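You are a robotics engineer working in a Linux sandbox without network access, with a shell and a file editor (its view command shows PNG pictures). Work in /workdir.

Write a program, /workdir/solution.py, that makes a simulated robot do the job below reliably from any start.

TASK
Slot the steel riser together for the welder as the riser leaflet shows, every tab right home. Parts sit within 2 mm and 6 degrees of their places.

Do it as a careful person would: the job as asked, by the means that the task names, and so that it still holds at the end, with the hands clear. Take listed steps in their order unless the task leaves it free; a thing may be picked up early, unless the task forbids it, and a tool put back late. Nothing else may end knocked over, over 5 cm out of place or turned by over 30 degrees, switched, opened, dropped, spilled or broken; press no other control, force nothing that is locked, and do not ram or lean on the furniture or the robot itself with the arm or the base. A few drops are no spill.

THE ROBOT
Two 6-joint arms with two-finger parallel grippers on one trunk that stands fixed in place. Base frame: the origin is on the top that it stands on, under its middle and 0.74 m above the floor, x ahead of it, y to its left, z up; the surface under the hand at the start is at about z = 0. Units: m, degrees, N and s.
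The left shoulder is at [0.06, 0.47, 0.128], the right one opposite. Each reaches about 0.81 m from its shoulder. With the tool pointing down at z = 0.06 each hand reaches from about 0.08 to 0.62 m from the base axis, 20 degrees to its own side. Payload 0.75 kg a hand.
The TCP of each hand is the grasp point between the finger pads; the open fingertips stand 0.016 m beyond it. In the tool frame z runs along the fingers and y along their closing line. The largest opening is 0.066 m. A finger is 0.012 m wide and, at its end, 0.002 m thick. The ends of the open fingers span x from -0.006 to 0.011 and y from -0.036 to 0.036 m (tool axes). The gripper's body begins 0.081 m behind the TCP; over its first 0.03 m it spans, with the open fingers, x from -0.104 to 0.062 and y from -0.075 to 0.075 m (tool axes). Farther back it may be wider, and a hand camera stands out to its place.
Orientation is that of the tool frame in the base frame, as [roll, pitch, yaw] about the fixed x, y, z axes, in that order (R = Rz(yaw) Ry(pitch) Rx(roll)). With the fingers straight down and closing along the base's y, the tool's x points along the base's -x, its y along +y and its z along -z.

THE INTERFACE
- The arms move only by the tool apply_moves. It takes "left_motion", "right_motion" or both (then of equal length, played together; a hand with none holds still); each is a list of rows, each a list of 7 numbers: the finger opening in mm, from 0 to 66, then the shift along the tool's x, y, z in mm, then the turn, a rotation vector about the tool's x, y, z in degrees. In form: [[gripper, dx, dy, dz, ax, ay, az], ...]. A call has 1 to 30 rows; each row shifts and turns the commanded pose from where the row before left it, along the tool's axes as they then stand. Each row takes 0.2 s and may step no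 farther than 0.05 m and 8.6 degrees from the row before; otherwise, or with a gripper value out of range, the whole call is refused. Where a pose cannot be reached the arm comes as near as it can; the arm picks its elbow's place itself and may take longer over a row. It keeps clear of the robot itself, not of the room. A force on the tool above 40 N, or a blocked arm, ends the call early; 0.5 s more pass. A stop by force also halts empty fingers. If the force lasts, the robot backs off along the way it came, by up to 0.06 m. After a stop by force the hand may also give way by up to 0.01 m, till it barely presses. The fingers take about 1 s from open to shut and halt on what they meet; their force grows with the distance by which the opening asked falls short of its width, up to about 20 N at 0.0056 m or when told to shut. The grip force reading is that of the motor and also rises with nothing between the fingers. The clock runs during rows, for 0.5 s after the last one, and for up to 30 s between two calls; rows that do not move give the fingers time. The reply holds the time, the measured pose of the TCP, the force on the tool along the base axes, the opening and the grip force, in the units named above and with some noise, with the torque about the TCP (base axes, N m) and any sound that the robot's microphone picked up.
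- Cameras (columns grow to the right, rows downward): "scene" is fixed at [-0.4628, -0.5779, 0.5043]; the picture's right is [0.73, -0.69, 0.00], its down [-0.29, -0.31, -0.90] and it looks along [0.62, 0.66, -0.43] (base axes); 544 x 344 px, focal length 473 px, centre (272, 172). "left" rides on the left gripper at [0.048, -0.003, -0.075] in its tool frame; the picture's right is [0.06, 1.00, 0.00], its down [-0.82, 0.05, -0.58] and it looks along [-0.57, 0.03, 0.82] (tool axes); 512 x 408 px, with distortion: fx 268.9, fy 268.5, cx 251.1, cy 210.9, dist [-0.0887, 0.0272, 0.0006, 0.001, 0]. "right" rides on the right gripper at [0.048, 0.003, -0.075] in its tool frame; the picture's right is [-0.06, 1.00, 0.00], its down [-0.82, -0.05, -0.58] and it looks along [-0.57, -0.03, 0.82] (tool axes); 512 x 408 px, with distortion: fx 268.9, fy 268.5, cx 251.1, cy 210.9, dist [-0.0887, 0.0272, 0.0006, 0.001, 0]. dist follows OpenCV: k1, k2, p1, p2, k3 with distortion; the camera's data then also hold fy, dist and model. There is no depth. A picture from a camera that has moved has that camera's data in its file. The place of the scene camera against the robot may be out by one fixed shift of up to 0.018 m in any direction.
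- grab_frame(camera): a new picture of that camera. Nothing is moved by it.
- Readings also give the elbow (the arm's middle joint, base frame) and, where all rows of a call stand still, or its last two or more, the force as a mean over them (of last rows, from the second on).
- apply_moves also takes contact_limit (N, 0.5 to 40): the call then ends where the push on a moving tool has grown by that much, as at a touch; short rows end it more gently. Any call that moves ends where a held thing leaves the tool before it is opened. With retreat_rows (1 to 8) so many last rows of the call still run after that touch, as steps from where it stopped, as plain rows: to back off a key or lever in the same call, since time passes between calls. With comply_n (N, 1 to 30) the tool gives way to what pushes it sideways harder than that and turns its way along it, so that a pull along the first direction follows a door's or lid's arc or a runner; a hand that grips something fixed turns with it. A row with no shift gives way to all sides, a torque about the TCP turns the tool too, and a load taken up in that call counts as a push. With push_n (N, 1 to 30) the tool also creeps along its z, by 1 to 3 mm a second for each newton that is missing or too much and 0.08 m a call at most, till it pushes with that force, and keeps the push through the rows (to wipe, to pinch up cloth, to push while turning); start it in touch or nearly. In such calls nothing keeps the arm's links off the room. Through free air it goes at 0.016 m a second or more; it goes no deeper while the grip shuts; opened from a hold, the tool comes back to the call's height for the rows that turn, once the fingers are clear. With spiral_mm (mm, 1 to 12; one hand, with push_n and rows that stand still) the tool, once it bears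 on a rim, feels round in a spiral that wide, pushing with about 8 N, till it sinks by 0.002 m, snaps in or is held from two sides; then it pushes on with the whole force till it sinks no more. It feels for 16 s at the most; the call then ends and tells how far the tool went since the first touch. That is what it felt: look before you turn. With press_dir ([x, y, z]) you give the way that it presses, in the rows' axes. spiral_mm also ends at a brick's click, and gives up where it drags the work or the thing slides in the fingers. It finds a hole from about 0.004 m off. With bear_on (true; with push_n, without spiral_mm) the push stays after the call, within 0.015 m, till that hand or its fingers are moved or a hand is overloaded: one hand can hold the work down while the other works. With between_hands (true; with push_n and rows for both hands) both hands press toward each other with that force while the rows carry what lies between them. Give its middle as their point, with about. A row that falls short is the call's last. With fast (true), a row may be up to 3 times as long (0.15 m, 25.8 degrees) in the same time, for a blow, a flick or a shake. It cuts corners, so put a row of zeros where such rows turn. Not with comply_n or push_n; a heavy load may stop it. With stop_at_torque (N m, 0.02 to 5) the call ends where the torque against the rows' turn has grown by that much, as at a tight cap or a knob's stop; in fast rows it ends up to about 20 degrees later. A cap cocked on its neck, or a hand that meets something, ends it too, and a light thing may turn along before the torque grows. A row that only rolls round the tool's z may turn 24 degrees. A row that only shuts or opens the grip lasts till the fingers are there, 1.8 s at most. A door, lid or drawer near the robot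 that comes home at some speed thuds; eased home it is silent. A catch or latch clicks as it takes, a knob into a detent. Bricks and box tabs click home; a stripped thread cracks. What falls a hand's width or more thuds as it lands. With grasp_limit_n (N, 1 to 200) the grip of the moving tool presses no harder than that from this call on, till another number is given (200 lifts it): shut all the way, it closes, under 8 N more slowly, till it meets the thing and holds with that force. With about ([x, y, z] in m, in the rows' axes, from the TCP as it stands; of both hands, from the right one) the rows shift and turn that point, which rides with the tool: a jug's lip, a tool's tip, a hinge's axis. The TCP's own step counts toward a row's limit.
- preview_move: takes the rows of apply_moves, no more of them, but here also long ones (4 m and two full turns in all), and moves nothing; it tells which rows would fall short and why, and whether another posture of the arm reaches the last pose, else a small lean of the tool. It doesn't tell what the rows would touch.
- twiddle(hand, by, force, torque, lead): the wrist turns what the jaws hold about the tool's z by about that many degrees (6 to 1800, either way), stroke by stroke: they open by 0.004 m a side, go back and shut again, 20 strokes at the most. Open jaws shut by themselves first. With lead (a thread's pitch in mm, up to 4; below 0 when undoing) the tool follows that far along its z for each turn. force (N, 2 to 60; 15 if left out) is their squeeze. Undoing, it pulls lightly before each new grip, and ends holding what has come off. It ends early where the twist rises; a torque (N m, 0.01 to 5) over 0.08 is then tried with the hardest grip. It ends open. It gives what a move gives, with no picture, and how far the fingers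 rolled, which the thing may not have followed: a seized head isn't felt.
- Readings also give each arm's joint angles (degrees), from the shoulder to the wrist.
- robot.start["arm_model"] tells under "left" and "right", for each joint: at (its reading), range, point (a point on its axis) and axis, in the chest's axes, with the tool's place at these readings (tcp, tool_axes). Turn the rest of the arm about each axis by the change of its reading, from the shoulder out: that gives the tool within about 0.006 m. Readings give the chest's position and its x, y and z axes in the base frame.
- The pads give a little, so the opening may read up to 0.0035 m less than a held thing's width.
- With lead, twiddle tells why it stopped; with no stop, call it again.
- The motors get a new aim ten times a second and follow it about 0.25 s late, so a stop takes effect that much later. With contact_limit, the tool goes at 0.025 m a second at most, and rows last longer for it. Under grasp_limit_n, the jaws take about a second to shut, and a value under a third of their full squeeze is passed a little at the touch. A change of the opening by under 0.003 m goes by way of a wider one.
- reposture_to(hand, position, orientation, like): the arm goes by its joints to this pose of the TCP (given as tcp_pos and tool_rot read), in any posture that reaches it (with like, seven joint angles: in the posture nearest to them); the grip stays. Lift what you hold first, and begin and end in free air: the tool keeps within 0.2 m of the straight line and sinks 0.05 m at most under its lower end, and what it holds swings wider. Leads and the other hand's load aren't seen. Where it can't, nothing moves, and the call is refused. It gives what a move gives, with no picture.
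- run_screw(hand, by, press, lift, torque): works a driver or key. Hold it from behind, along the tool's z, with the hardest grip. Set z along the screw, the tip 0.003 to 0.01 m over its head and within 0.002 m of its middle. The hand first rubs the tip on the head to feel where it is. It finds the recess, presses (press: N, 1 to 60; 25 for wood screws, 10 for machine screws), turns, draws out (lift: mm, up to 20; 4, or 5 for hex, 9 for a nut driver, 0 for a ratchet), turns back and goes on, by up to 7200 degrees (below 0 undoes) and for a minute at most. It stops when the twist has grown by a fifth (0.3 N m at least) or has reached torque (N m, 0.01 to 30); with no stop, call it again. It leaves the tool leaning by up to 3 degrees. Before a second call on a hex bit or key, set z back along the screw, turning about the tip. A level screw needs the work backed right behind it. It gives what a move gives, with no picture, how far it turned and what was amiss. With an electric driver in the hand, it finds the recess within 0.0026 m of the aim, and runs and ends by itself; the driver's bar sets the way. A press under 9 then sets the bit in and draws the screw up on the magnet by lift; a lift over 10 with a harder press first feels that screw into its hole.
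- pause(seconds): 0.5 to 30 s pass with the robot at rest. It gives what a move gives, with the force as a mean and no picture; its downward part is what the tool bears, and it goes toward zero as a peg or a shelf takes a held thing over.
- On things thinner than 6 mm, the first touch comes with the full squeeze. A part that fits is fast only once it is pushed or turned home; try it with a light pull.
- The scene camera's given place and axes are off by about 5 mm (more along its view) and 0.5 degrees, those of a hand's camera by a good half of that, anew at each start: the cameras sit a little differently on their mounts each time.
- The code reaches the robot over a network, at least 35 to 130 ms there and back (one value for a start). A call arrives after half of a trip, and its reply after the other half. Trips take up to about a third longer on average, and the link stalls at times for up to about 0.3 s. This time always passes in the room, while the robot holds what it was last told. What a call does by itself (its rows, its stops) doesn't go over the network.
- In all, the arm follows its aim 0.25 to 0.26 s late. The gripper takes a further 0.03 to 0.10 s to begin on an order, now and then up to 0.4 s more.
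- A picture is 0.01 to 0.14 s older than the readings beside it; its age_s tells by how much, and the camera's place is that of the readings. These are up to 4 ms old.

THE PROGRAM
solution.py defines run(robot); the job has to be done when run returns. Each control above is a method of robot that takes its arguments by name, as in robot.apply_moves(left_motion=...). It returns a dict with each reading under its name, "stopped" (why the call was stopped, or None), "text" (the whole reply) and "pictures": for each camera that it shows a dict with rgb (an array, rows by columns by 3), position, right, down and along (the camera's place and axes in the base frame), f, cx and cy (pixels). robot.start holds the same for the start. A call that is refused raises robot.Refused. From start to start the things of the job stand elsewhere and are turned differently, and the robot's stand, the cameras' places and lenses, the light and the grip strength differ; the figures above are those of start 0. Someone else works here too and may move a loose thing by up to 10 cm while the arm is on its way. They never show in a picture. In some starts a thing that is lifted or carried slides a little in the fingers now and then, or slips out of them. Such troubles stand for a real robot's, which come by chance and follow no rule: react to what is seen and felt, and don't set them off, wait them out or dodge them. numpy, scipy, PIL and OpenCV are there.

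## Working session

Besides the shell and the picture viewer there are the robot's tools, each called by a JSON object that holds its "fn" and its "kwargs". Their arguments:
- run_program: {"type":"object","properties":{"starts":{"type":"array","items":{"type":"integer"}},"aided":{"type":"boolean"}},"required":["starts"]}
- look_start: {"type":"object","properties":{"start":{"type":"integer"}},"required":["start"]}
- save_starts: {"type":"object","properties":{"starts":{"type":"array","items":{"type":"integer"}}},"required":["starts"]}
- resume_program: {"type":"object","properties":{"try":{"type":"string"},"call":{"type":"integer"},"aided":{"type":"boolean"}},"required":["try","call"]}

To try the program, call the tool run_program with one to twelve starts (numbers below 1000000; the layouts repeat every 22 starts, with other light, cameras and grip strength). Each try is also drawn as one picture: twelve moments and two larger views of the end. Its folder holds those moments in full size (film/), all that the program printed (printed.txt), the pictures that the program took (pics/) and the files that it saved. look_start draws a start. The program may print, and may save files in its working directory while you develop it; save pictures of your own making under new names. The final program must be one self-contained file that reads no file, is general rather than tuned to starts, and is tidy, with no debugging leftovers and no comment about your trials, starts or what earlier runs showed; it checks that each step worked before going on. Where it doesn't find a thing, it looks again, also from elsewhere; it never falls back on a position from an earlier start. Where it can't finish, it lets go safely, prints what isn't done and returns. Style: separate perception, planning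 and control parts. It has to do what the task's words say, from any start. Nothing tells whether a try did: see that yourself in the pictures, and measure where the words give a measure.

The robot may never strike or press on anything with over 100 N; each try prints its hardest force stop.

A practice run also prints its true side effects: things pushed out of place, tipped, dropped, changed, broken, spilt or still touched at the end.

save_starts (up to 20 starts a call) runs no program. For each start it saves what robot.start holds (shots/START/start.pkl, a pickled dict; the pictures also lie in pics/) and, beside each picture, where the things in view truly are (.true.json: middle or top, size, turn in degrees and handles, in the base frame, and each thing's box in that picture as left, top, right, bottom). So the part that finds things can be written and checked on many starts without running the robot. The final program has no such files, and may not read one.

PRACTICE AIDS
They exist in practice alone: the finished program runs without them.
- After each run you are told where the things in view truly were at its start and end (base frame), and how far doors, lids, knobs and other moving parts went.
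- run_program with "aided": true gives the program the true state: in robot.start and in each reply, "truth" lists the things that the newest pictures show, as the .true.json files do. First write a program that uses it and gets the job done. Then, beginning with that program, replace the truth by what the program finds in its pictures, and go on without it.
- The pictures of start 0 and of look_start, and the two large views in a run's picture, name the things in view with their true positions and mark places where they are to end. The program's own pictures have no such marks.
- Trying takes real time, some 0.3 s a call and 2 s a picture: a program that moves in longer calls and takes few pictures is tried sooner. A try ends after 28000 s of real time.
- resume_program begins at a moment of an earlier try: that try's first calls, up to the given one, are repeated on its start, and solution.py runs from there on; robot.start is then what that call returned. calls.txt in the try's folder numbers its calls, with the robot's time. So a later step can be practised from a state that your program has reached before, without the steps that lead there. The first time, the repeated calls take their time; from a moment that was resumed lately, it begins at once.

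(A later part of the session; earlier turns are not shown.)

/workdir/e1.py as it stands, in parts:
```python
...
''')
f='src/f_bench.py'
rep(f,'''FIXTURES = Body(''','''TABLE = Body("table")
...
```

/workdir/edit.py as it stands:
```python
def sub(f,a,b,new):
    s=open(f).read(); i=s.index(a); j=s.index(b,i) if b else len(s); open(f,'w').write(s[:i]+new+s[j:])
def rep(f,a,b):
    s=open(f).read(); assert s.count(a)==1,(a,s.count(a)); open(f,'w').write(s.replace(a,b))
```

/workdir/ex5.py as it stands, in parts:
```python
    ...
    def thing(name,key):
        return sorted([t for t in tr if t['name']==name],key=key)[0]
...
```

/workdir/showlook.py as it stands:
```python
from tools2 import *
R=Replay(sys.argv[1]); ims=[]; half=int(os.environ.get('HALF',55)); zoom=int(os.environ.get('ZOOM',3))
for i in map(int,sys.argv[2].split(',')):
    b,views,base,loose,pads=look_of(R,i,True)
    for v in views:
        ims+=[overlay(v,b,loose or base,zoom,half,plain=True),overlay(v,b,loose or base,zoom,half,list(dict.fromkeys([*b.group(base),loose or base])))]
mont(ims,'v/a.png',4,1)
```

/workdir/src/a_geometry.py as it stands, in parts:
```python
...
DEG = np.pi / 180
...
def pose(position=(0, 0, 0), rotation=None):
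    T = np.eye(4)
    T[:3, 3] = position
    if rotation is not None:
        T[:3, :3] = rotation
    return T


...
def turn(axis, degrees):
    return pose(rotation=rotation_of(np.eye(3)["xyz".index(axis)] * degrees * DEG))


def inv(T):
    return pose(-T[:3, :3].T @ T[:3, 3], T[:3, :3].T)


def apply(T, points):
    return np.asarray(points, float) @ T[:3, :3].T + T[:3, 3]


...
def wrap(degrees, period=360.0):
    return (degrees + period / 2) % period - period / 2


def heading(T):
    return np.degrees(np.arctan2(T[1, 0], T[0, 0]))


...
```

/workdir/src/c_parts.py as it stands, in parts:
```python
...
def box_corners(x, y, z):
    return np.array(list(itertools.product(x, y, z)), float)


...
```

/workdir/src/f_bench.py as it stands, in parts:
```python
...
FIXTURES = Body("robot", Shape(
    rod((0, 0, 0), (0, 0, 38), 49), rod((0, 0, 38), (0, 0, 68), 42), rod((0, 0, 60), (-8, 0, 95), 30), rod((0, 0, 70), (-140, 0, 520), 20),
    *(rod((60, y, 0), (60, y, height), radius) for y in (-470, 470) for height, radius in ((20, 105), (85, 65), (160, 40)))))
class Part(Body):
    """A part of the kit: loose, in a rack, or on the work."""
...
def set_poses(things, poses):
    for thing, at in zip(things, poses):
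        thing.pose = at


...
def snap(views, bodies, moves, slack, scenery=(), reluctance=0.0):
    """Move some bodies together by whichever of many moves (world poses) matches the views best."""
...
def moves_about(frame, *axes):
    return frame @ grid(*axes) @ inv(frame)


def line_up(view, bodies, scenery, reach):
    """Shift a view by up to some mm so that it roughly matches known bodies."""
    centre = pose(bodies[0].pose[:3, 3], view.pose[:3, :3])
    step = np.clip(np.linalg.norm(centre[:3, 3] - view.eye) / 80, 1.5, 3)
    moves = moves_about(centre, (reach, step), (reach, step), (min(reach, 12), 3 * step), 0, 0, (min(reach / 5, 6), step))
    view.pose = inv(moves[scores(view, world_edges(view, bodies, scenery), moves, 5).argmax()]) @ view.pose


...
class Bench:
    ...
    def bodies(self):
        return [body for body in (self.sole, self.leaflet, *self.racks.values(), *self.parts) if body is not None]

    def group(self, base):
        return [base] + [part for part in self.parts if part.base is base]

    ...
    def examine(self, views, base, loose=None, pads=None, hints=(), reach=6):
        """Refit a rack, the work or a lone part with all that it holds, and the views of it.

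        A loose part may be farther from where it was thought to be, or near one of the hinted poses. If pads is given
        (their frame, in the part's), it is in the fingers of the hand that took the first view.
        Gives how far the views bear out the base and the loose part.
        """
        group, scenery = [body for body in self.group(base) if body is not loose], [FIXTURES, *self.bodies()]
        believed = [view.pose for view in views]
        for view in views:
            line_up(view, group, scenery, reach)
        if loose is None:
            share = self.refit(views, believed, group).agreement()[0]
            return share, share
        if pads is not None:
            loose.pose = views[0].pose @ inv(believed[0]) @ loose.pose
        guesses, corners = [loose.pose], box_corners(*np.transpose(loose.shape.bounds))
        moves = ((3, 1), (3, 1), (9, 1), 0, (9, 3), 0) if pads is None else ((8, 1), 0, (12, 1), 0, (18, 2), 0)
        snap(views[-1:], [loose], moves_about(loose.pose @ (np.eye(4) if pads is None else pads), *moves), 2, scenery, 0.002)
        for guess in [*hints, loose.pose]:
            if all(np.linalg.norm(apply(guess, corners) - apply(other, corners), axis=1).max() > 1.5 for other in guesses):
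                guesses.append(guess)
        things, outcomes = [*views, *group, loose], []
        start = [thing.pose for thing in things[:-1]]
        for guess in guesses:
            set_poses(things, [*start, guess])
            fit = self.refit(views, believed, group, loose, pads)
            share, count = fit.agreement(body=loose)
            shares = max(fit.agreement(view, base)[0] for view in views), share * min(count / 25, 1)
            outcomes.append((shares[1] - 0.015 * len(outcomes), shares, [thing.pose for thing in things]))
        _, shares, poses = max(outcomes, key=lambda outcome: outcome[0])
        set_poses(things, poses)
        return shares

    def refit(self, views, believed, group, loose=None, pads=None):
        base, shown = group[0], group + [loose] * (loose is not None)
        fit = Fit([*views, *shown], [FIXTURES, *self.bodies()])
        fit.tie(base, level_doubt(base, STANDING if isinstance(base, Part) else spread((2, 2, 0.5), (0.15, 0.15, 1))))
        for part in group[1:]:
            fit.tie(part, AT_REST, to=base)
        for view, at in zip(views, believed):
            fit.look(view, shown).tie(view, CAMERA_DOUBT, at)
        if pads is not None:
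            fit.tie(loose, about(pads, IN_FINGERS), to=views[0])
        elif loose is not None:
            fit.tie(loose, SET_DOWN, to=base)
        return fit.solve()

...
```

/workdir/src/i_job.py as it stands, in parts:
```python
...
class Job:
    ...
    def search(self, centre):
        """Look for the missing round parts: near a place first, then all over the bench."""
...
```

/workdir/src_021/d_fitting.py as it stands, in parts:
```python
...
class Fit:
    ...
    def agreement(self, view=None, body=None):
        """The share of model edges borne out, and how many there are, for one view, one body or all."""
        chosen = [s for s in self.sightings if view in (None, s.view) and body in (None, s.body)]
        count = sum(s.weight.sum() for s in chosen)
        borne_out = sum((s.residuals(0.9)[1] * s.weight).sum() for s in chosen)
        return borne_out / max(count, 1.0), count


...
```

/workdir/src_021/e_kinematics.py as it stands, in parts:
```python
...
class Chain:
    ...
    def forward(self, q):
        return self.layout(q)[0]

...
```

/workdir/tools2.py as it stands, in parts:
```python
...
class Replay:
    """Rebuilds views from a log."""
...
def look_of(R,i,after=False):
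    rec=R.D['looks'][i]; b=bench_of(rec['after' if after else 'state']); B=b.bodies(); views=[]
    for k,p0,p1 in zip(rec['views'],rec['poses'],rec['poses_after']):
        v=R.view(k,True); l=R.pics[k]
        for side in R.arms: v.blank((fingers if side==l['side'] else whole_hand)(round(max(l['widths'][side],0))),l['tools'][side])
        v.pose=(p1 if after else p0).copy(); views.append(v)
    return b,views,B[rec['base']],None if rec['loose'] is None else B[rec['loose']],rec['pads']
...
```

View /workdir/runs/026_start1/film.png

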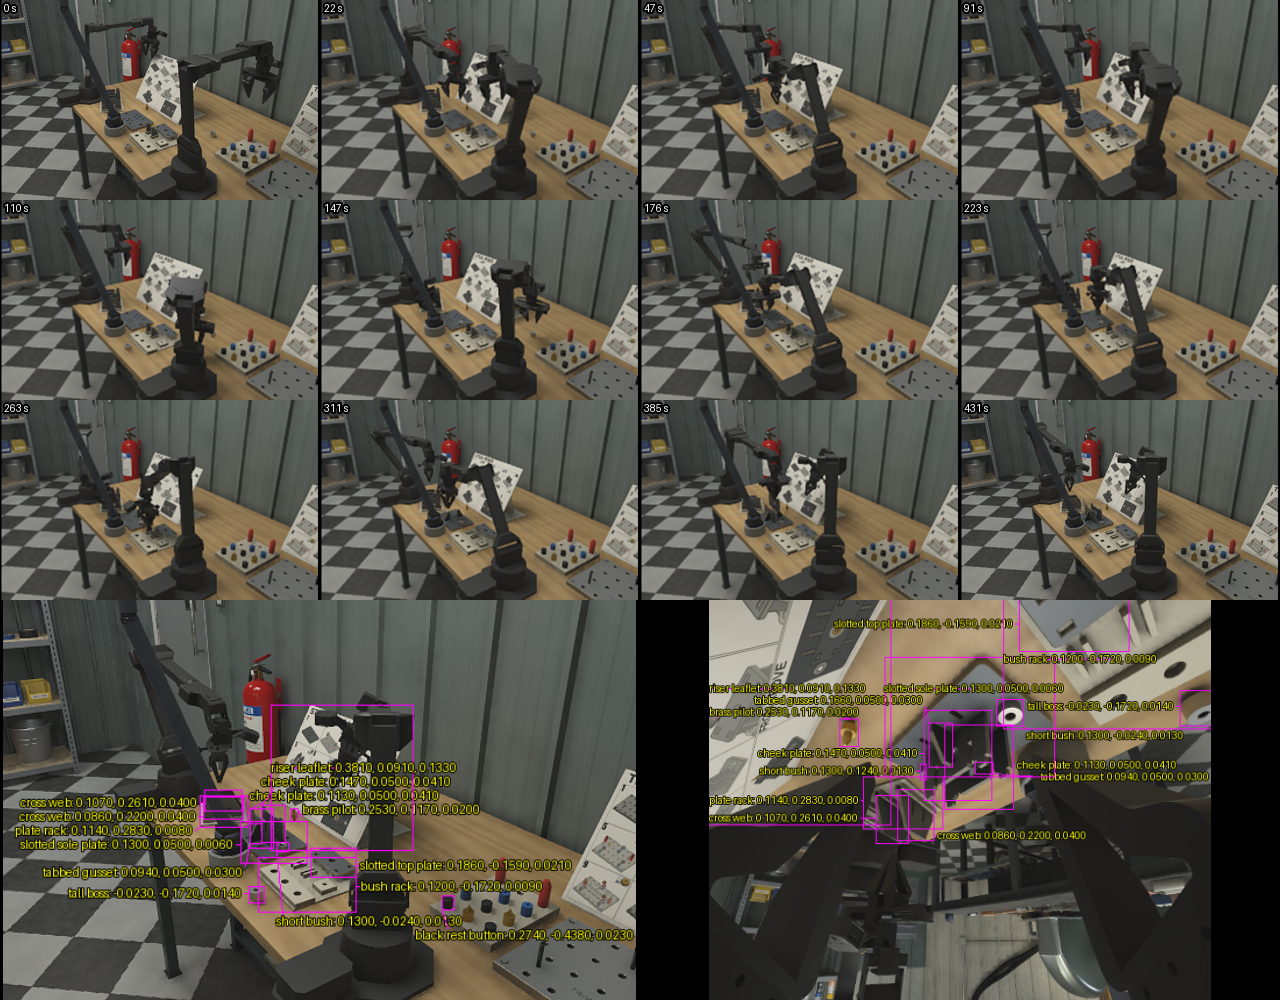

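```bash
cd /workdir && cat > n13.py <<'E'
from tools2 import *
R=Replay('runs/026_start7'); a=R.arms['right']
for m in R.moves[-5:]:
    T=a.chain.forward(m['aims'][-1]); Tq=a.chain.forward(m['q']); G=a.chain.forward(m['goal']) if m['goal'] is not None else T
    print(m['by'],'aim',T[:3,3],'goal',G[:3,3],'read',Tq[:3,3],(m['aims'][-1]-m['q'])/DEG,m['w'])
E
python n13.py; grep -c preview runs/026_start7/calls.txt; grep -h "look.*slip" runs/026_start*/ex.txt runs/021_start*/ex.txt | python -c "
import sys,re,numpy as np
L=[l for l in sys.stdin]; S=np.array([[float(x) for x in re.search(r'slip \((.*?)\)',l)[1].replace('|','').split()] for l in L])
print(len(S),np.abs(S).mean(0).round(2))
for k in np.argsort(-np.abs(S/[1,1,1,1.5,1.5,1.5]).max(1))[:10]: print(L[k][:150].rstrip())
C=np.array([[float(x) for x in re.search(r'cam (.*?) slip',l)[1].split()] for l in L]); print(np.percentile(C,[50,90,97,99],axis=0).T)
"; HALF=110 ZOOM=2 python showlook.py runs/026_start22 64,65
```

```text
nudge aim [ 162.04 -329.92   52.05] goal [ 166.25 -326.23   52.14] read [ 167.08 -326.78   54.56] [ 0.23 -0.89  0.86 -0.73  0.23  1.11] 42.0
nudge aim [ 160.74 -323.97   40.58] goal [ 165.74 -319.86   40.69] read [ 165.06 -320.22   43.44] [-0.5  -0.47  0.87 -0.22  0.35 -0.31] 42.0
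nudge aim [ 161.85 -324.13   38.28] goal [ 165.74 -319.86   40.69] read [ 165.04 -320.09   40.93] [-0.87 -0.24  0.69 -0.22  0.49 -0.14] 42.0
nudge aim [ 160.77 -321.03   34.86] goal [ 164.9  -317.16   36.81] read [ 164.95 -317.05   37.39] [-0.14 -0.46  0.66 -0.94  0.39  0.82] 42.0
nudge aim [ 160.6  -318.65   30.97] goal [ 164.72 -314.25   32.7 ] read [ 165.32 -316.22   35.47] [ 0.65  0.07  0.89 -0.31 -0.67  1.17] 42.0
12
704 [0.16 0.04 0.37 0.15 0.27 0.06]
  look 19 [234s #223] 0.78 0.81 h3 cam 0.7 0.2 slip (1.4 0.2 -2.9 | 1.2 -26.4 0.7) seat (-2.1 1.2 7.6 | -0.9 -26.3 0.4) cpu 1.1
  look 76 [648s #683] 0.96 0.68 h2 cam 5.4 2.2 slip (0.9 -0.0 -9.4 | -0.8 -1.3 0.4) seat (-3.2 5.0 18.1 | 0.8 -0.7 -0.0) cpu 1.4
  look 67 [602s #576] 0.81 0.75 h2 cam 0.6 0.6 slip (0.4 -0.4 -7.3 | 0.5 -0.1 0.0) seat (0.4 0.4 0.2 | -0.6 -0.1 0.2) cpu 0.9
  look 35 [347s #302] 0.81 0.76 h2 cam 0.4 0.7 slip (0.2 -0.0 6.7 | -0.1 -0.4 0.2) seat (-3.6 -2.6 55.4 | -0.0 0.7 -0.6) cpu 1.1
  look 39 [382s #330] 0.77 0.80 h2 cam 1.0 1.2 slip (-0.5 0.2 4.7 | -0.1 0.2 0.3) seat (-1.8 -10.1 54.7 | -0.3 1.8 -0.7) cpu 1.3
  look 31 [331s #273] 0.78 0.70 h2 cam 1.3 1.5 slip (-0.2 0.2 4.6 | 0.0 0.2 0.3) seat (-2.6 -0.4 15.8 | 0.3 1.5 -1.3) cpu 1.0
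  look 67 [580s #574] 0.66 0.56 h3 cam 5.3 0.9 slip (1.2 -1.1 -4.5 | -0.1 0.5 0.3) seat (-0.3 1.2 4.6 | -0.0 -0.2 -0.1) cpu 2.1
  look 46 [448s #402] 0.83 0.69 h2 cam 0.4 0.6 slip (-0.3 0.2 4.2 | 0.2 0.1 0.1) seat (-0.6 -0.2 85.2 | 0.5 0.0 -0.7) cpu 1.5
  look 69 [587s #583] 0.67 0.70 h2 cam 3.7 0.8 slip (-1.3 0.9 3.6 | 0.4 -0.3 -0.1) seat (1.0 -0.5 12.0 | -0.4 -0.3 0.5) cpu 1.3
  look 41 [398s #367] 0.73 0.74 h3 cam 0.1 0.3 slip (0.3 -0.1 3.4 | -0.0 1.2 -0.2) seat (0.0 0.3 0.6 | 0.2 0.4 0.4) cpu 1.8
[[0.3   0.9   1.8   5.397]
 [0.3   0.9   1.3   1.697]]
```

View /workdir/v/a.png

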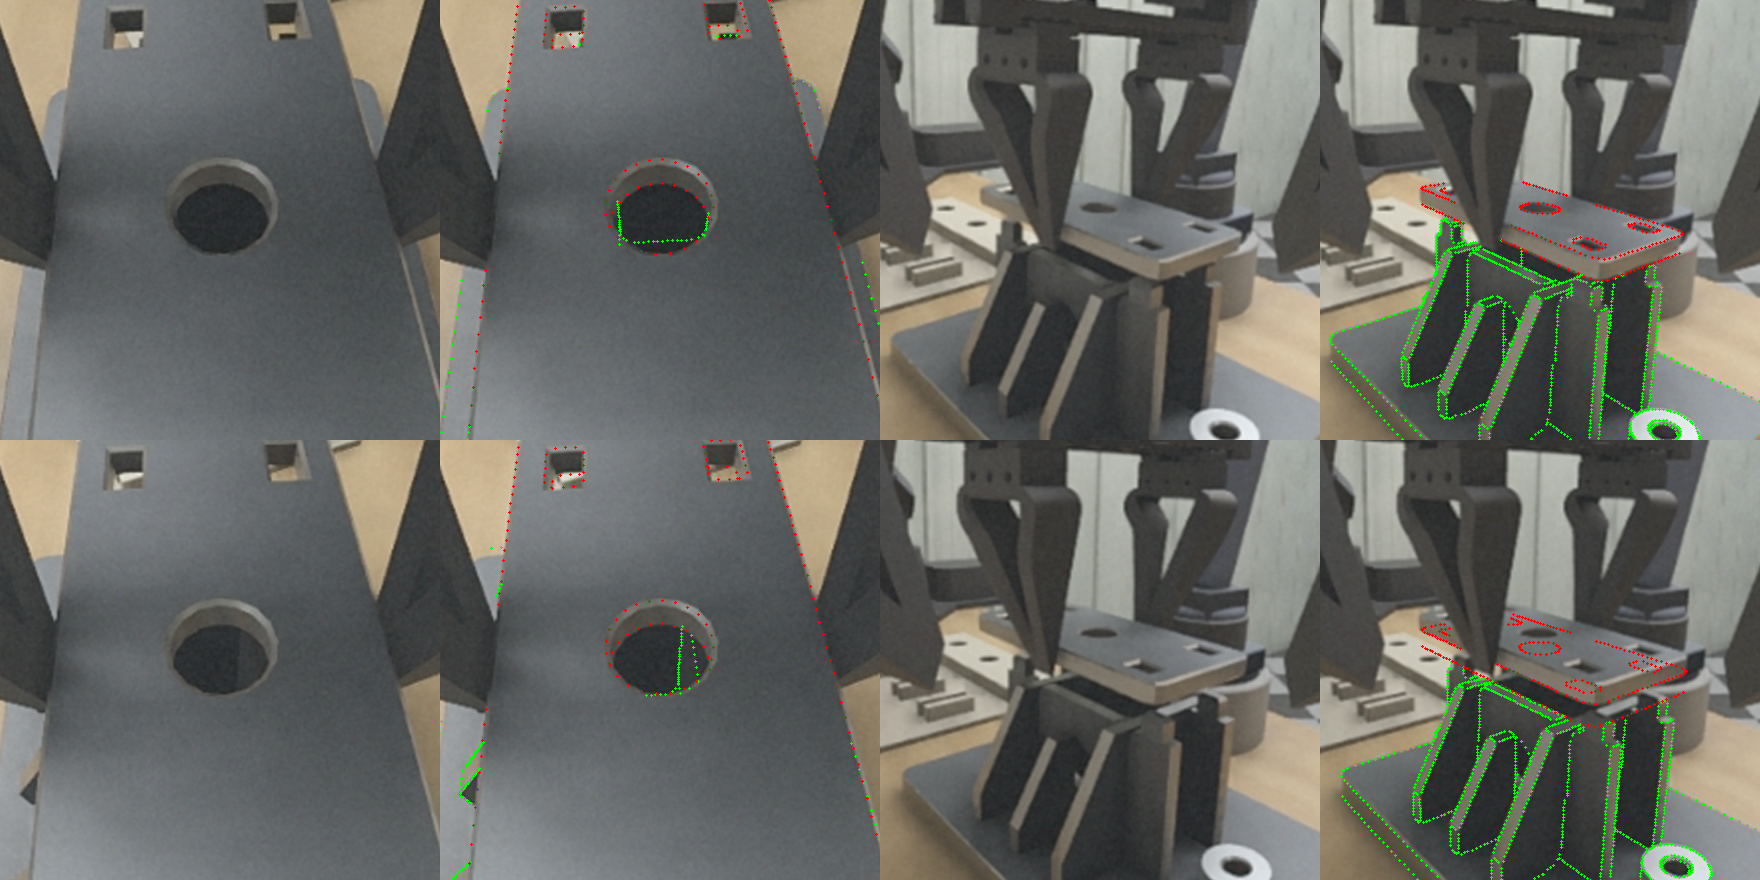

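```bash
cd /workdir && cat > ev.py <<'E'
"""Re-run logged looks with the present code and compare with the truth.  ev.py filter every runs..."""
from tools2 import *
import time
TN={'gusset':'tabbed gusset','top plate':'slotted top plate'}
def err(R,rec,b,loose):
    T=[t for k in rec['views'] for t in R.pics[k]['truth'] or []]
    so=[t for t in T if t['name']=='slotted sole plate']; c=[t for t in T if t['name']==TN.get(loose.name,loose.name)]
    if not so or not c: return None
    S=pose(np.array(so[0]['centre'])*1000+(0,0,6))@turn('z',so[0]['yaw'])
    est=apply(inv(b.sole.pose)@loose.pose,np.mean(loose.shape.bounds,0))
    flip=turn('z',0 if abs(wrap(heading(b.sole.pose)-so[0]['yaw']))<90 else 180)
    return min((est-apply(inv(S@flip),np.array(t['centre'])*1000) for t in c),key=np.linalg.norm)
flt,every=sys.argv[1],int(sys.argv[2]); E=[];E0=[];t0=time.time();n=0
for run in sys.argv[3:]:
    R=Replay(run)
    for i,rec in enumerate(R.D['looks']):
        if rec['loose'] is None or len(rec['views'])<2 or not re.search(flt,rec['tag']): continue
        n+=1
        if n%every: continue
        b,views,base,loose,pads=look_of(R,i,True); e0=err(R,rec,b,loose)
        b,views,base,loose,pads=look_of(R,i); sh=b.examine(views,base,loose,pads,rec['hints']); e=err(R,rec,b,loose)
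        if e is None: continue
        E.append(e);E0.append(e0)
        if np.linalg.norm(e)>1.6: print(run[5:],i,rec['tag'][6:],'new',e.round(1),'old',e0.round(1),np.round(sh,2))
for name,X in (('old',E0),('new',E)):
    d=np.linalg.norm(X,axis=1); print(name,len(d),'median %.2f p90 %.2f >1.6: %d >3: %d'%(np.median(d),np.percentile(d,90),(d>1.6).sum(),(d>3).sum()),np.median(X,0))
print('cpu per look %.2f'%((time.time()-t0)/len(E)))
E
python - <<'E'
from edit import *
f='src/f_bench.py'
sub(f,'        group, scenery = [body for body in self.group(base) if body is not loose]','    def refit(','''        group, scenery = [body for body in self.group(base) if body is not loose], [FIXTURES, *self.bodies()]
        believed = [view.pose for view in views]
        for view in views:
            line_up(view, group, scenery, reach)
        if loose is None:
            share = self.refit(views, believed, group).agreement()[0]
            return share, share
        things, outcomes = [*views, *group, loose], []
        start = [thing.pose for thing in things[1:-1]]
        for eye, at in self.hunches(views, believed[0], loose, pads, hints):
            set_poses(things, [eye, *start, at])
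            fit = self.refit(views, believed, group, loose, pads)
            borne_out = [[share * min(count / 25, 1) for share, count in (fit.agreement(view, body) for view in views)] for body in (base, loose)]
            share, count = fit.agreement(body=loose)
            merit = share + np.mean(borne_out[1]) + 0.3 * borne_out[0][0] * min(fit.agreement(views[0], base)[1] / 150, 1)
            outcomes.append((merit - 0.03 * len(outcomes), (max(borne_out[0]), share * min(count / 25, 1)), [thing.pose for thing in things]))
        _, shares, poses = max(outcomes, key=lambda outcome: outcome[0])
        set_poses(things, poses)
        return shares

    def hunches(self, views, believed, loose, pads, hints):
        """Pairs of poses of the first camera and the loose part from which a fit is worth starting, likeliest first."""
        scenery, eye, at = [FIXTURES, *self.bodies()], views[0].pose, loose.pose

        def snapped(start, frame, *moves):
            part = Part(loose.kind, start)
            snap(views[-1:], [part], moves_about(start @ frame, *moves), 2, [body for body in scenery if body is not loose], 0.002)
            return part.pose

        if pads is None:
            pairs = [(eye, guess) for guess in (at, *hints, snapped(at, np.eye(4), (3, 1), (3, 1), (9, 1), 0, (9, 3), 0))]
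        else:
            carried = snapped(at, np.eye(4), (5, 1), (5, 1), (7, 1), 0, 0, 0)
            pairs = [(believed, at), (eye, eye @ inv(believed) @ at), (carried @ inv(at) @ believed, carried)]
            pairs += [(believed, guess) for guess in (*hints, snapped(at, pads, (8, 1), 0, (12, 1), 0, (30, 2), 0))]
        corners, chosen = box_corners(*np.transpose(loose.shape.bounds)), []
        for pair in pairs:
            if all(max(np.linalg.norm(apply(a, corners) - apply(b, corners), axis=1).max() for a, b in zip(pair, other)) > 1.5 for other in chosen):
                chosen.append(pair)
        return chosen

''')
E
(python ev.py 'top' 1 runs/026_start{22,35,7,11} > v/e1.txt & python ev.py 'place' 5 runs/026_start{20,18,24,28} > v/e2.txt; wait); cat v/e1.txt v/e2.txt
```

```text
026_start22 64 top plate new [ 1.3  1.2 -0.1] old [ 1.2  1.2 -0.1] [0.81 0.77]
026_start22 66 top plate new [-0.1  3.2 -0.7] old [ 0.3  2.  -7.8] [0.73 0.76]
026_start22 70 top plate new [-3.3 -5.2  3.4] old [-6.4 -2.7  9.9] [0.72 0.67]
026_start22 71 top plate new [-3.6 -5.7  4.1] old [-9.1 -3.8 13.7] [0.72 0.67]
026_start22 72 top plate new [-4.  -8.7  5.2] old [-13.4  -4.7  18.4] [0.7  0.64]
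026_start22 73 top plate new [-13.4  -4.8  19.1] old [-17.2  -0.   14.4] [0.71 0.55]
026_start35 70 top plate new [1.1 1.4 0. ] old [0.3 1.3 0. ] [0.78 0.73]
026_start35 76 top plate new [-3.9  6.9 -1.7] old [-6.3 10.9 -3.9] [0.63 0.67]
026_start35 77 top plate new [-7.  10.5 -3.6] old [ 0.6 12.4 -4.9] [0.63 0.69]
026_start35 78 top plate new [-4.2 10.4 -3.8] old [ 0.4 10.9 -1.6] [0.62 0.67]
026_start35 79 top plate new [-4.5  7.3 -2.4] old [ 0.3 10.8 -1. ] [0.62 0.69]
026_start35 80 top plate new [-4.3  7.1 -3.2] old [ 0.1  9.4 -1.6] [0.63 0.69]
026_start35 81 top plate new [-5.   6.3 -2.6] old [-1.2 12.4 -6.3] [0.63 0.7 ]
026_start35 82 top plate new [-5.8  9.3 -4.5] old [ -0.7  14.6 -12.9] [0.63 0.68]
026_start35 83 top plate new [-0.7 12.4 -9.4] old [-0.7 12.4 -9.4] [0.63 0.49]
026_start7 65 top plate new [0.6 1.7 0. ] old [0.6 1.7 0. ] [0.72 0.71]
026_start7 67 top plate new [ 0.4  1.7 -0.1] old [0.3 0.9 0.4] [0.71 0.74]
old 37 median 1.82 p90 16.06 >1.6: 20 >3: 18 [-0.4   0.92  0.2 ]
new 37 median 1.55 p90 11.85 >1.6: 17 >3: 13 [-0.4   0.99  0.08]
cpu per look 3.73
026_start20 74 tall boss new [-0.3  0.5  1.5] old [-0.3  0.5  1.5] [0.83 0.69]
026_start18 68 top plate new [0.1 1.7 0.3] old [-0.1  0.6  0.8] [0.66 0.54]
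026_start24 17 gusset new [-0.1  0.2  1.9] old [-0.1  0.2  1.9] [0.79 0.79]
026_start24 69 top plate new [-3.6  0.6 -0.4] old [-0.4  0.5  0.3] [0.83 0.74]
026_start24 76 tall boss new [-1.6  0.7  0.7] old [-1.6  0.7  0.7] [0.81 0.76]
026_start24 83 brass pilot new [-1.4  0.6  1.2] old [-1.4  0.6  1.2] [0.83 0.71]
026_start28 79 brass pilot new [-1.2  1.   1.2] old [-1.2  1.   1.2] [0.82 0.75]
old 51 median 0.88 p90 1.65 >1.6: 6 >3: 0 [-0.15  0.02  0.69]
new 51 median 0.88 p90 1.68 >1.6: 7 >3: 1 [-0.13  0.02  0.68]
cpu per look 2.42
```

```bash
cd /workdir && ls && wc -l src/*.py && cat src/a_geometry.py src/b_solids.py
```

```text
cal.pkl
dry.py
e1.py
e2.py
edit.py
ev.py
ex3.py
ex4.py
ex5.py
ex6.py
ex7.py
ex8.py
ex9.py
ex_lib.py
exlib2.py
exlib3.py
exlib4.py
kin.py
m1.py
m10.py
m11.py
m12.py
m13.py
m14.py
m15.py
m16.py
m17.py
m18.py
m19.py
m2.py
m20.py
m21.py
m22.py
m23.py
m24.py
m3.py
m4.py
m5.py
m6.py
m7.py
m8.py
m9.py
mont.py
n1.py
n10.py
n11.py
n12.py
n13.py
n2.py
n3.py
n4.py
n5.py
n6.py
n7.py
n8.py
n9.py
pics
plot.py
runs
shots
show2.py
showlog.py
showlook.py
solution.py
src
src_013
src_021
start0
tools.py
tools2.py
v
  110 src/a_geometry.py
  221 src/b_solids.py
  125 src/c_parts.py
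  302 src/d_fitting.py
  136 src/e_kinematics.py
  307 src/f_bench.py
  276 src/g_planning.py
  238 src/h_control.py
  231 src/i_job.py
 1946 total
import copy
import dataclasses
import functools
import itertools
import re

import cv2
import numpy as np
from scipy.optimize import linear_sum_assignment
from scipy.spatial import ConvexHull
from scipy.spatial.transform import Rotation

# ======================================================================================
# Geometry. Lengths are in mm, poses are 4 x 4 matrices, twists are (mm, radians).
# ======================================================================================

DEG = np.pi / 180
UP = np.array([0.0, 0.0, 1.0])


def pose(position=(0, 0, 0), rotation=None):
    T = np.eye(4)
    T[:3, 3] = position
    if rotation is not None:
        T[:3, :3] = rotation
    return T


def shift(x=0.0, y=0.0, z=0.0):
    return pose((x, y, z))


def rotation_of(vector):
    return cv2.Rodrigues(np.asarray(vector, float))[0]


def vector_of(rotation):
    return Rotation.from_matrix(rotation[:3, :3]).as_rotvec()


def turn(axis, degrees):
    return pose(rotation=rotation_of(np.eye(3)["xyz".index(axis)] * degrees * DEG))


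def inv(T):
    return pose(-T[:3, :3].T @ T[:3, 3], T[:3, :3].T)


def apply(T, points):
    return np.asarray(points, float) @ T[:3, :3].T + T[:3, 3]


def from_twist(twist):
    return pose(twist[:3], rotation_of(twist[3:]))


def to_twist(T):
    return np.concatenate([T[:3, 3], vector_of(T)])


def adjoint(T):
    R, (x, y, z) = T[:3, :3], T[:3, 3]
    A = np.zeros((6, 6))
    A[:3, :3] = A[3:, 3:] = R
    A[:3, 3:] = np.array([[0, -z, y], [z, 0, -x], [-y, x, 0]]) @ R
    return A


def adjoint_points(points):
    """For each of some points of a body, how it moves with the body's twist."""
    return np.array([adjoint(pose(-point))[:3] for point in points])


def spread(mm, degrees):
    """Standard deviations of a twist; each argument is one number or three."""
    return np.concatenate([np.broadcast_to(mm, 3), np.broadcast_to(degrees, 3) * DEG]).astype(float)


def about(frame, sigma):
    """The covariance of a body's twist, given standard deviations in a frame that is fixed to it."""
    return adjoint(frame) @ np.diag(sigma**2) @ adjoint(frame).T


def unit(v):
    return v / np.maximum(np.linalg.norm(v, axis=-1, keepdims=True), 1e-12)


def wrap(degrees, period=360.0):
    return (degrees + period / 2) % period - period / 2


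def heading(T):
    return np.degrees(np.arctan2(T[1, 0], T[0, 0]))


def lean(T):
    """Angle in degrees between a pose's z axis and the vertical."""
    return np.degrees(np.arccos(np.clip(T[2, 2], -1, 1)))


def gap(A, B):
    """Distance (mm) and angle (degrees) between two poses."""
    twist = to_twist(inv(A) @ B)
    return np.linalg.norm(twist[:3]), np.linalg.norm(twist[3:]) / DEG


def blend(A, B, share):
    return pose(A[:3, 3] + share * (B[:3, 3] - A[:3, 3]), A[:3, :3] @ rotation_of(share * vector_of(inv(A) @ B)))


# ======================================================================================
# Solids: they give their edges as seen from an eye, and tell which sight lines they block.
# ======================================================================================

CELL = 0.25


def box_span(low, high, points, eye):
    """How far from each point its line to the eye enters a box, and how far it leaves it."""
    way = unit(eye - points)
    way[np.abs(way) < 1e-9] = 1e-9
    a, b = (low - points) / way, (high - points) / way
    return np.maximum(np.minimum(a, b).max(1), 0.6), np.minimum(np.maximum(a, b).min(1), np.linalg.norm(eye - points, axis=1))


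class Solid:
    """A solid given by a bounding box and an inside test, both in its own frame."""

    def __init__(self, low, high, frame):
        self.low, self.high = np.array(low, float), np.array(high, float)
        self.frame = np.eye(4) if frame is None else frame

    def blocks(self, points, eye):
        """Which of the points does the solid hide from the eye?"""
        back = inv(self.frame)
        points, eye = apply(back, points), apply(back, eye)
        first, last = box_span(self.low, self.high, points, eye)
        hidden = np.zeros(len(points), bool)
        k = np.flatnonzero(last > first)
        if len(k):
            t = first[k, None] + (last - first)[k, None] * np.linspace(0.01, 0.99, 20)
            hidden[k] = self.inside(points[k, None] + t[..., None] * unit(eye - points[k])[:, None]).any(1)
        return hidden

    def paint(self, loops):
        """Raster of a section (first loop solid, the others holes), a little undersize."""
        self.corner = loops[0].min(0) - 1
        size = np.ceil((loops[0].max(0) + 1 - self.corner) / CELL).astype(int)
        section = np.zeros(size[::-1], np.uint8)
        for i, loop in enumerate(loops):
            cv2.fillPoly(section, [np.round((loop - self.corner) / CELL * 16).astype(np.int32)], int(i == 0), shift=4)
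        self.section = cv2.erode(section, np.ones((3, 3), np.uint8)).astype(bool)

    def in_section(self, u, v):
        i = np.clip(np.round((v - self.corner[1]) / CELL).astype(int), 0, self.section.shape[0] - 1)
        j = np.clip(np.round((u - self.corner[0]) / CELL).astype(int), 0, self.section.shape[1] - 1)
        return self.section[i, j]

    def edges(self, eye):
        """Points on the edges that face the eye, their directions, and whether they are contours."""
        local = apply(inv(self.frame), eye)
        points, along, one, other = self.creases(local)
        sight = unit(local - points)
        a, b = (sight * one).sum(1), (sight * other).sum(1)
        keep = np.maximum(a, b) > 0.02
        contour = np.minimum(a, b) < 0.02
        return apply(self.frame, points[keep]), along[keep] @ self.frame[:3, :3].T, contour[keep]


def along_line(a, b, step, margin=0.8):
    length = np.linalg.norm(b - a)
    if length < 2 * margin + 0.2:
        return ((a + b) / 2)[None]
    count = max(1, int(round((length - 2 * margin) / step)))
    return a + (margin + (np.arange(count) + 0.5) / count * (length - 2 * margin))[:, None] * (b - a) / length


class Prism(Solid):
    """An outline in x and y, with holes, drawn out from z0 to z1."""

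    def __init__(self, outline, z0, z1, holes=(), frame=None, step=2.0, outline_step=None):
        loops = [np.array(loop, float) for loop in (outline, *holes)]
        super().__init__([*loops[0].min(0), z0 + 0.15], [*loops[0].max(0), z1 - 0.15], frame)
        self.paint(loops)
        self.hulls = [Hull(apply(self.frame, [(*corner, z) for corner in loops[0] for z in (z0, z1)]))]
        rows = []
        for i, loop in enumerate(loops):
            area = np.sum(loop[:, 0] * np.roll(loop[:, 1], -1) - loop[:, 1] * np.roll(loop[:, 0], -1))
            loop = loop if (area > 0) == (i == 0) else loop[::-1]
            ways = np.pad(unit(np.roll(loop, -1, 0) - loop), ((0, 0), (0, 1)))
            outward = np.cross(ways, UP)
            pitch = outline_step if i == 0 and outline_step else step
            for k, (a, b) in enumerate(zip(loop, np.roll(loop, -1, 0))):
                for z, face in ((z0, -UP), (z1, UP)):
                    rows += [(p, ways[k], outward[k], face) for p in along_line(np.append(a, z), np.append(b, z), pitch)]
                if np.cross(ways[k - 1], ways[k])[2] > 0.4:
                    rows += [(p, UP, outward[k - 1], outward[k]) for p in along_line(np.append(a, z0), np.append(a, z1), step)]
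        self.rows = [np.array(column) for column in zip(*rows)]

    def inside(self, p):
        return self.in_section(p[..., 0], p[..., 1])

    def creases(self, eye):
        return self.rows


class Turned(Solid):
    """A profile of (radius, z), running anticlockwise, turned about the z axis."""

    def __init__(self, profile, frame=None, step=1.5):
        self.profile = profile = np.array(profile, float)
        radius = profile[:, 0].max()
        super().__init__([-radius, -radius, profile[:, 1].min()], [radius, radius, profile[:, 1].max()], frame)
        self.paint([np.where(profile == [0, np.inf], -1.0, profile)])
        self.hulls = [Hull(apply(self.frame, [(*corner, z) for r, z in profile for corner in circle(0, 0, 2 * r, 10)]))]
        self.step = step
        ways = unit(np.roll(profile, -1, 0) - profile)
        self.outward = np.stack([ways[:, 1], -ways[:, 0]], 1)
        rows = []
        for k, (r, z) in enumerate(profile):
            if r > 0.5 and ways[k - 1, 0] * ways[k, 1] - ways[k - 1, 1] * ways[k, 0] > 0.25:
                for angle in np.linspace(0, 2 * np.pi, int(2 * np.pi * r / step), endpoint=False):
                    out = np.array([np.cos(angle), np.sin(angle), 0])
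                    faces = [n[0] * out + n[1] * UP for n in (self.outward[k - 1], self.outward[k])]
                    rows.append((r * out + z * UP, np.cross(UP, out), *faces))
        self.rows = [np.array(column) for column in zip(*rows)]

    def inside(self, p):
        return self.in_section(np.hypot(p[..., 0], p[..., 1]), p[..., 2])

    def creases(self, eye):
        rows = []
        bearing, distance = np.arctan2(eye[1], eye[0]), max(np.hypot(eye[0], eye[1]), 1e-6)
        for a, b, (nr, nz) in zip(self.profile, np.roll(self.profile, -1, 0), self.outward):
            cosine = (a[0] * nr + (a[1] - eye[2]) * nz) / (distance * nr) if nr > 0.3 else 2
            for angle in bearing + np.array([-1, 1]) * np.arccos(cosine) if abs(cosine) < 1 else ():
                out = np.array([np.cos(angle), np.sin(angle), 0])
                start, end = a[0] * out + a[1] * UP, b[0] * out + b[1] * UP
                rows += [(p, unit(end - start), unit(eye - p), unit(p - eye)) for p in along_line(start, end, self.step)]
        if not rows:
            return self.rows
        return [np.concatenate([fixed, np.array(new)]) for fixed, new in zip(self.rows, zip(*rows))]


class Hull:
    """A convex body that hides things and must be kept clear of."""

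    def __init__(self, corners):
        hull = ConvexHull(np.array(corners, float))
        self.corners, self.faces = hull.points[hull.vertices], hull.points[hull.simplices]
        self.planes = np.unique(hull.equations.round(6), axis=0)
        self.hulls = [self]

    def blocks(self, points, eye):
        height = points @ self.planes[:, :3].T + self.planes[:, 3]
        slope = (eye - points) @ self.planes[:, :3].T
        slope[np.abs(slope) < 1e-9] = 1e-9
        t = -height / slope
        first = np.maximum(np.where(slope < 0, t, -np.inf).max(1), 0)
        last = np.minimum(np.where(slope > 0, t, np.inf).min(1), 1)
        return last > first

    def distances(self, points):
        """At least how far the points are from the hull; below zero inside."""
        return (points @ self.planes[:, :3].T + self.planes[:, 3]).max(1)

    def skin(self, pitch):
        """Points spread over the surface."""
        points = []
        for face in self.faces:
            count = int(np.linalg.norm(face - np.roll(face, 1, 0), axis=1).max() / pitch * 2) + 1
            shares = [(i, j, count - i - j) for i in range(count + 1) for j in range(count + 1 - i)]
            points.append(np.array(shares) @ face / count)
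        points = np.concatenate(points)
        return np.concatenate([self.corners, points[np.unique(np.round(points / pitch), axis=0, return_index=True)[1]]])


class Shape:
    """A rigid thing made of solids or of other shapes."""

    def __init__(self, *solids, frame=None):
        self.solids = solids
        self.frame = np.eye(4) if frame is None else frame
        self.hulls = [hull if frame is None else Hull(apply(frame, hull.corners)) for solid in solids for hull in solid.hulls]
        corners = np.concatenate([hull.corners for hull in self.hulls])
        self.bounds = corners.min(0), corners.max(0)

    def edges(self, eye):
        local = apply(inv(self.frame), eye)
        points, along, contour = (np.concatenate(column) for column in zip(*(solid.edges(local) for solid in self.solids)))
        return apply(self.frame, points), along @ self.frame[:3, :3].T, contour

    def blocks(self, points, eye):
        back = inv(self.frame)
        hidden = np.zeros(len(points), bool)
        near = np.flatnonzero(np.greater(*box_span(*self.bounds, points, eye)[::-1]))
        for solid in self.solids if len(near) else ():
            hidden[near] |= solid.blocks(apply(back, points[near]), apply(back, eye))
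        return hidden


def rectangle(x, y, width, height):
    return [(x + i * width / 2, y + j * height / 2) for i, j in ((-1, -1), (1, -1), (1, 1), (-1, 1))]


def circle(x, y, diameter, count=24):
    angles = np.linspace(0, 2 * np.pi, count, endpoint=False)
    return np.stack([np.cos(angles), np.sin(angles)], 1) * diameter / 2 / np.cos(np.pi / count) + (x, y)


def rounded(width, height, radius):
    angles = [(q, (q + share) * np.pi / 2) for q in range(4) for share in np.linspace(0, 1, 5)]
    centres = np.array([(1, 1), (-1, 1), (-1, -1), (1, -1)]) * (width / 2 - radius, height / 2 - radius)
    return [centres[q] + radius * np.array([np.cos(a), np.sin(a)]) for q, a in angles]


def mirrored(half):
    """A whole outline from its half on the side of positive x."""
    return list(half) + [(-x, y) for x, y in half[::-1] if x > 0]


def block(x, y, width, depth, z0, z1, holes=(), step=3.0):
    return Prism(rectangle(x, y, width, depth), z0, z1, holes, step=step)


def rod(start, end, radius):
    start, end = np.array(start, float), np.array(end, float)
    across = np.linalg.svd((end - start)[None])[2][1:]
    return Hull([centre + corner @ across for centre in (start, end) for corner in circle(0, 0, 2 * radius, 10)])
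```

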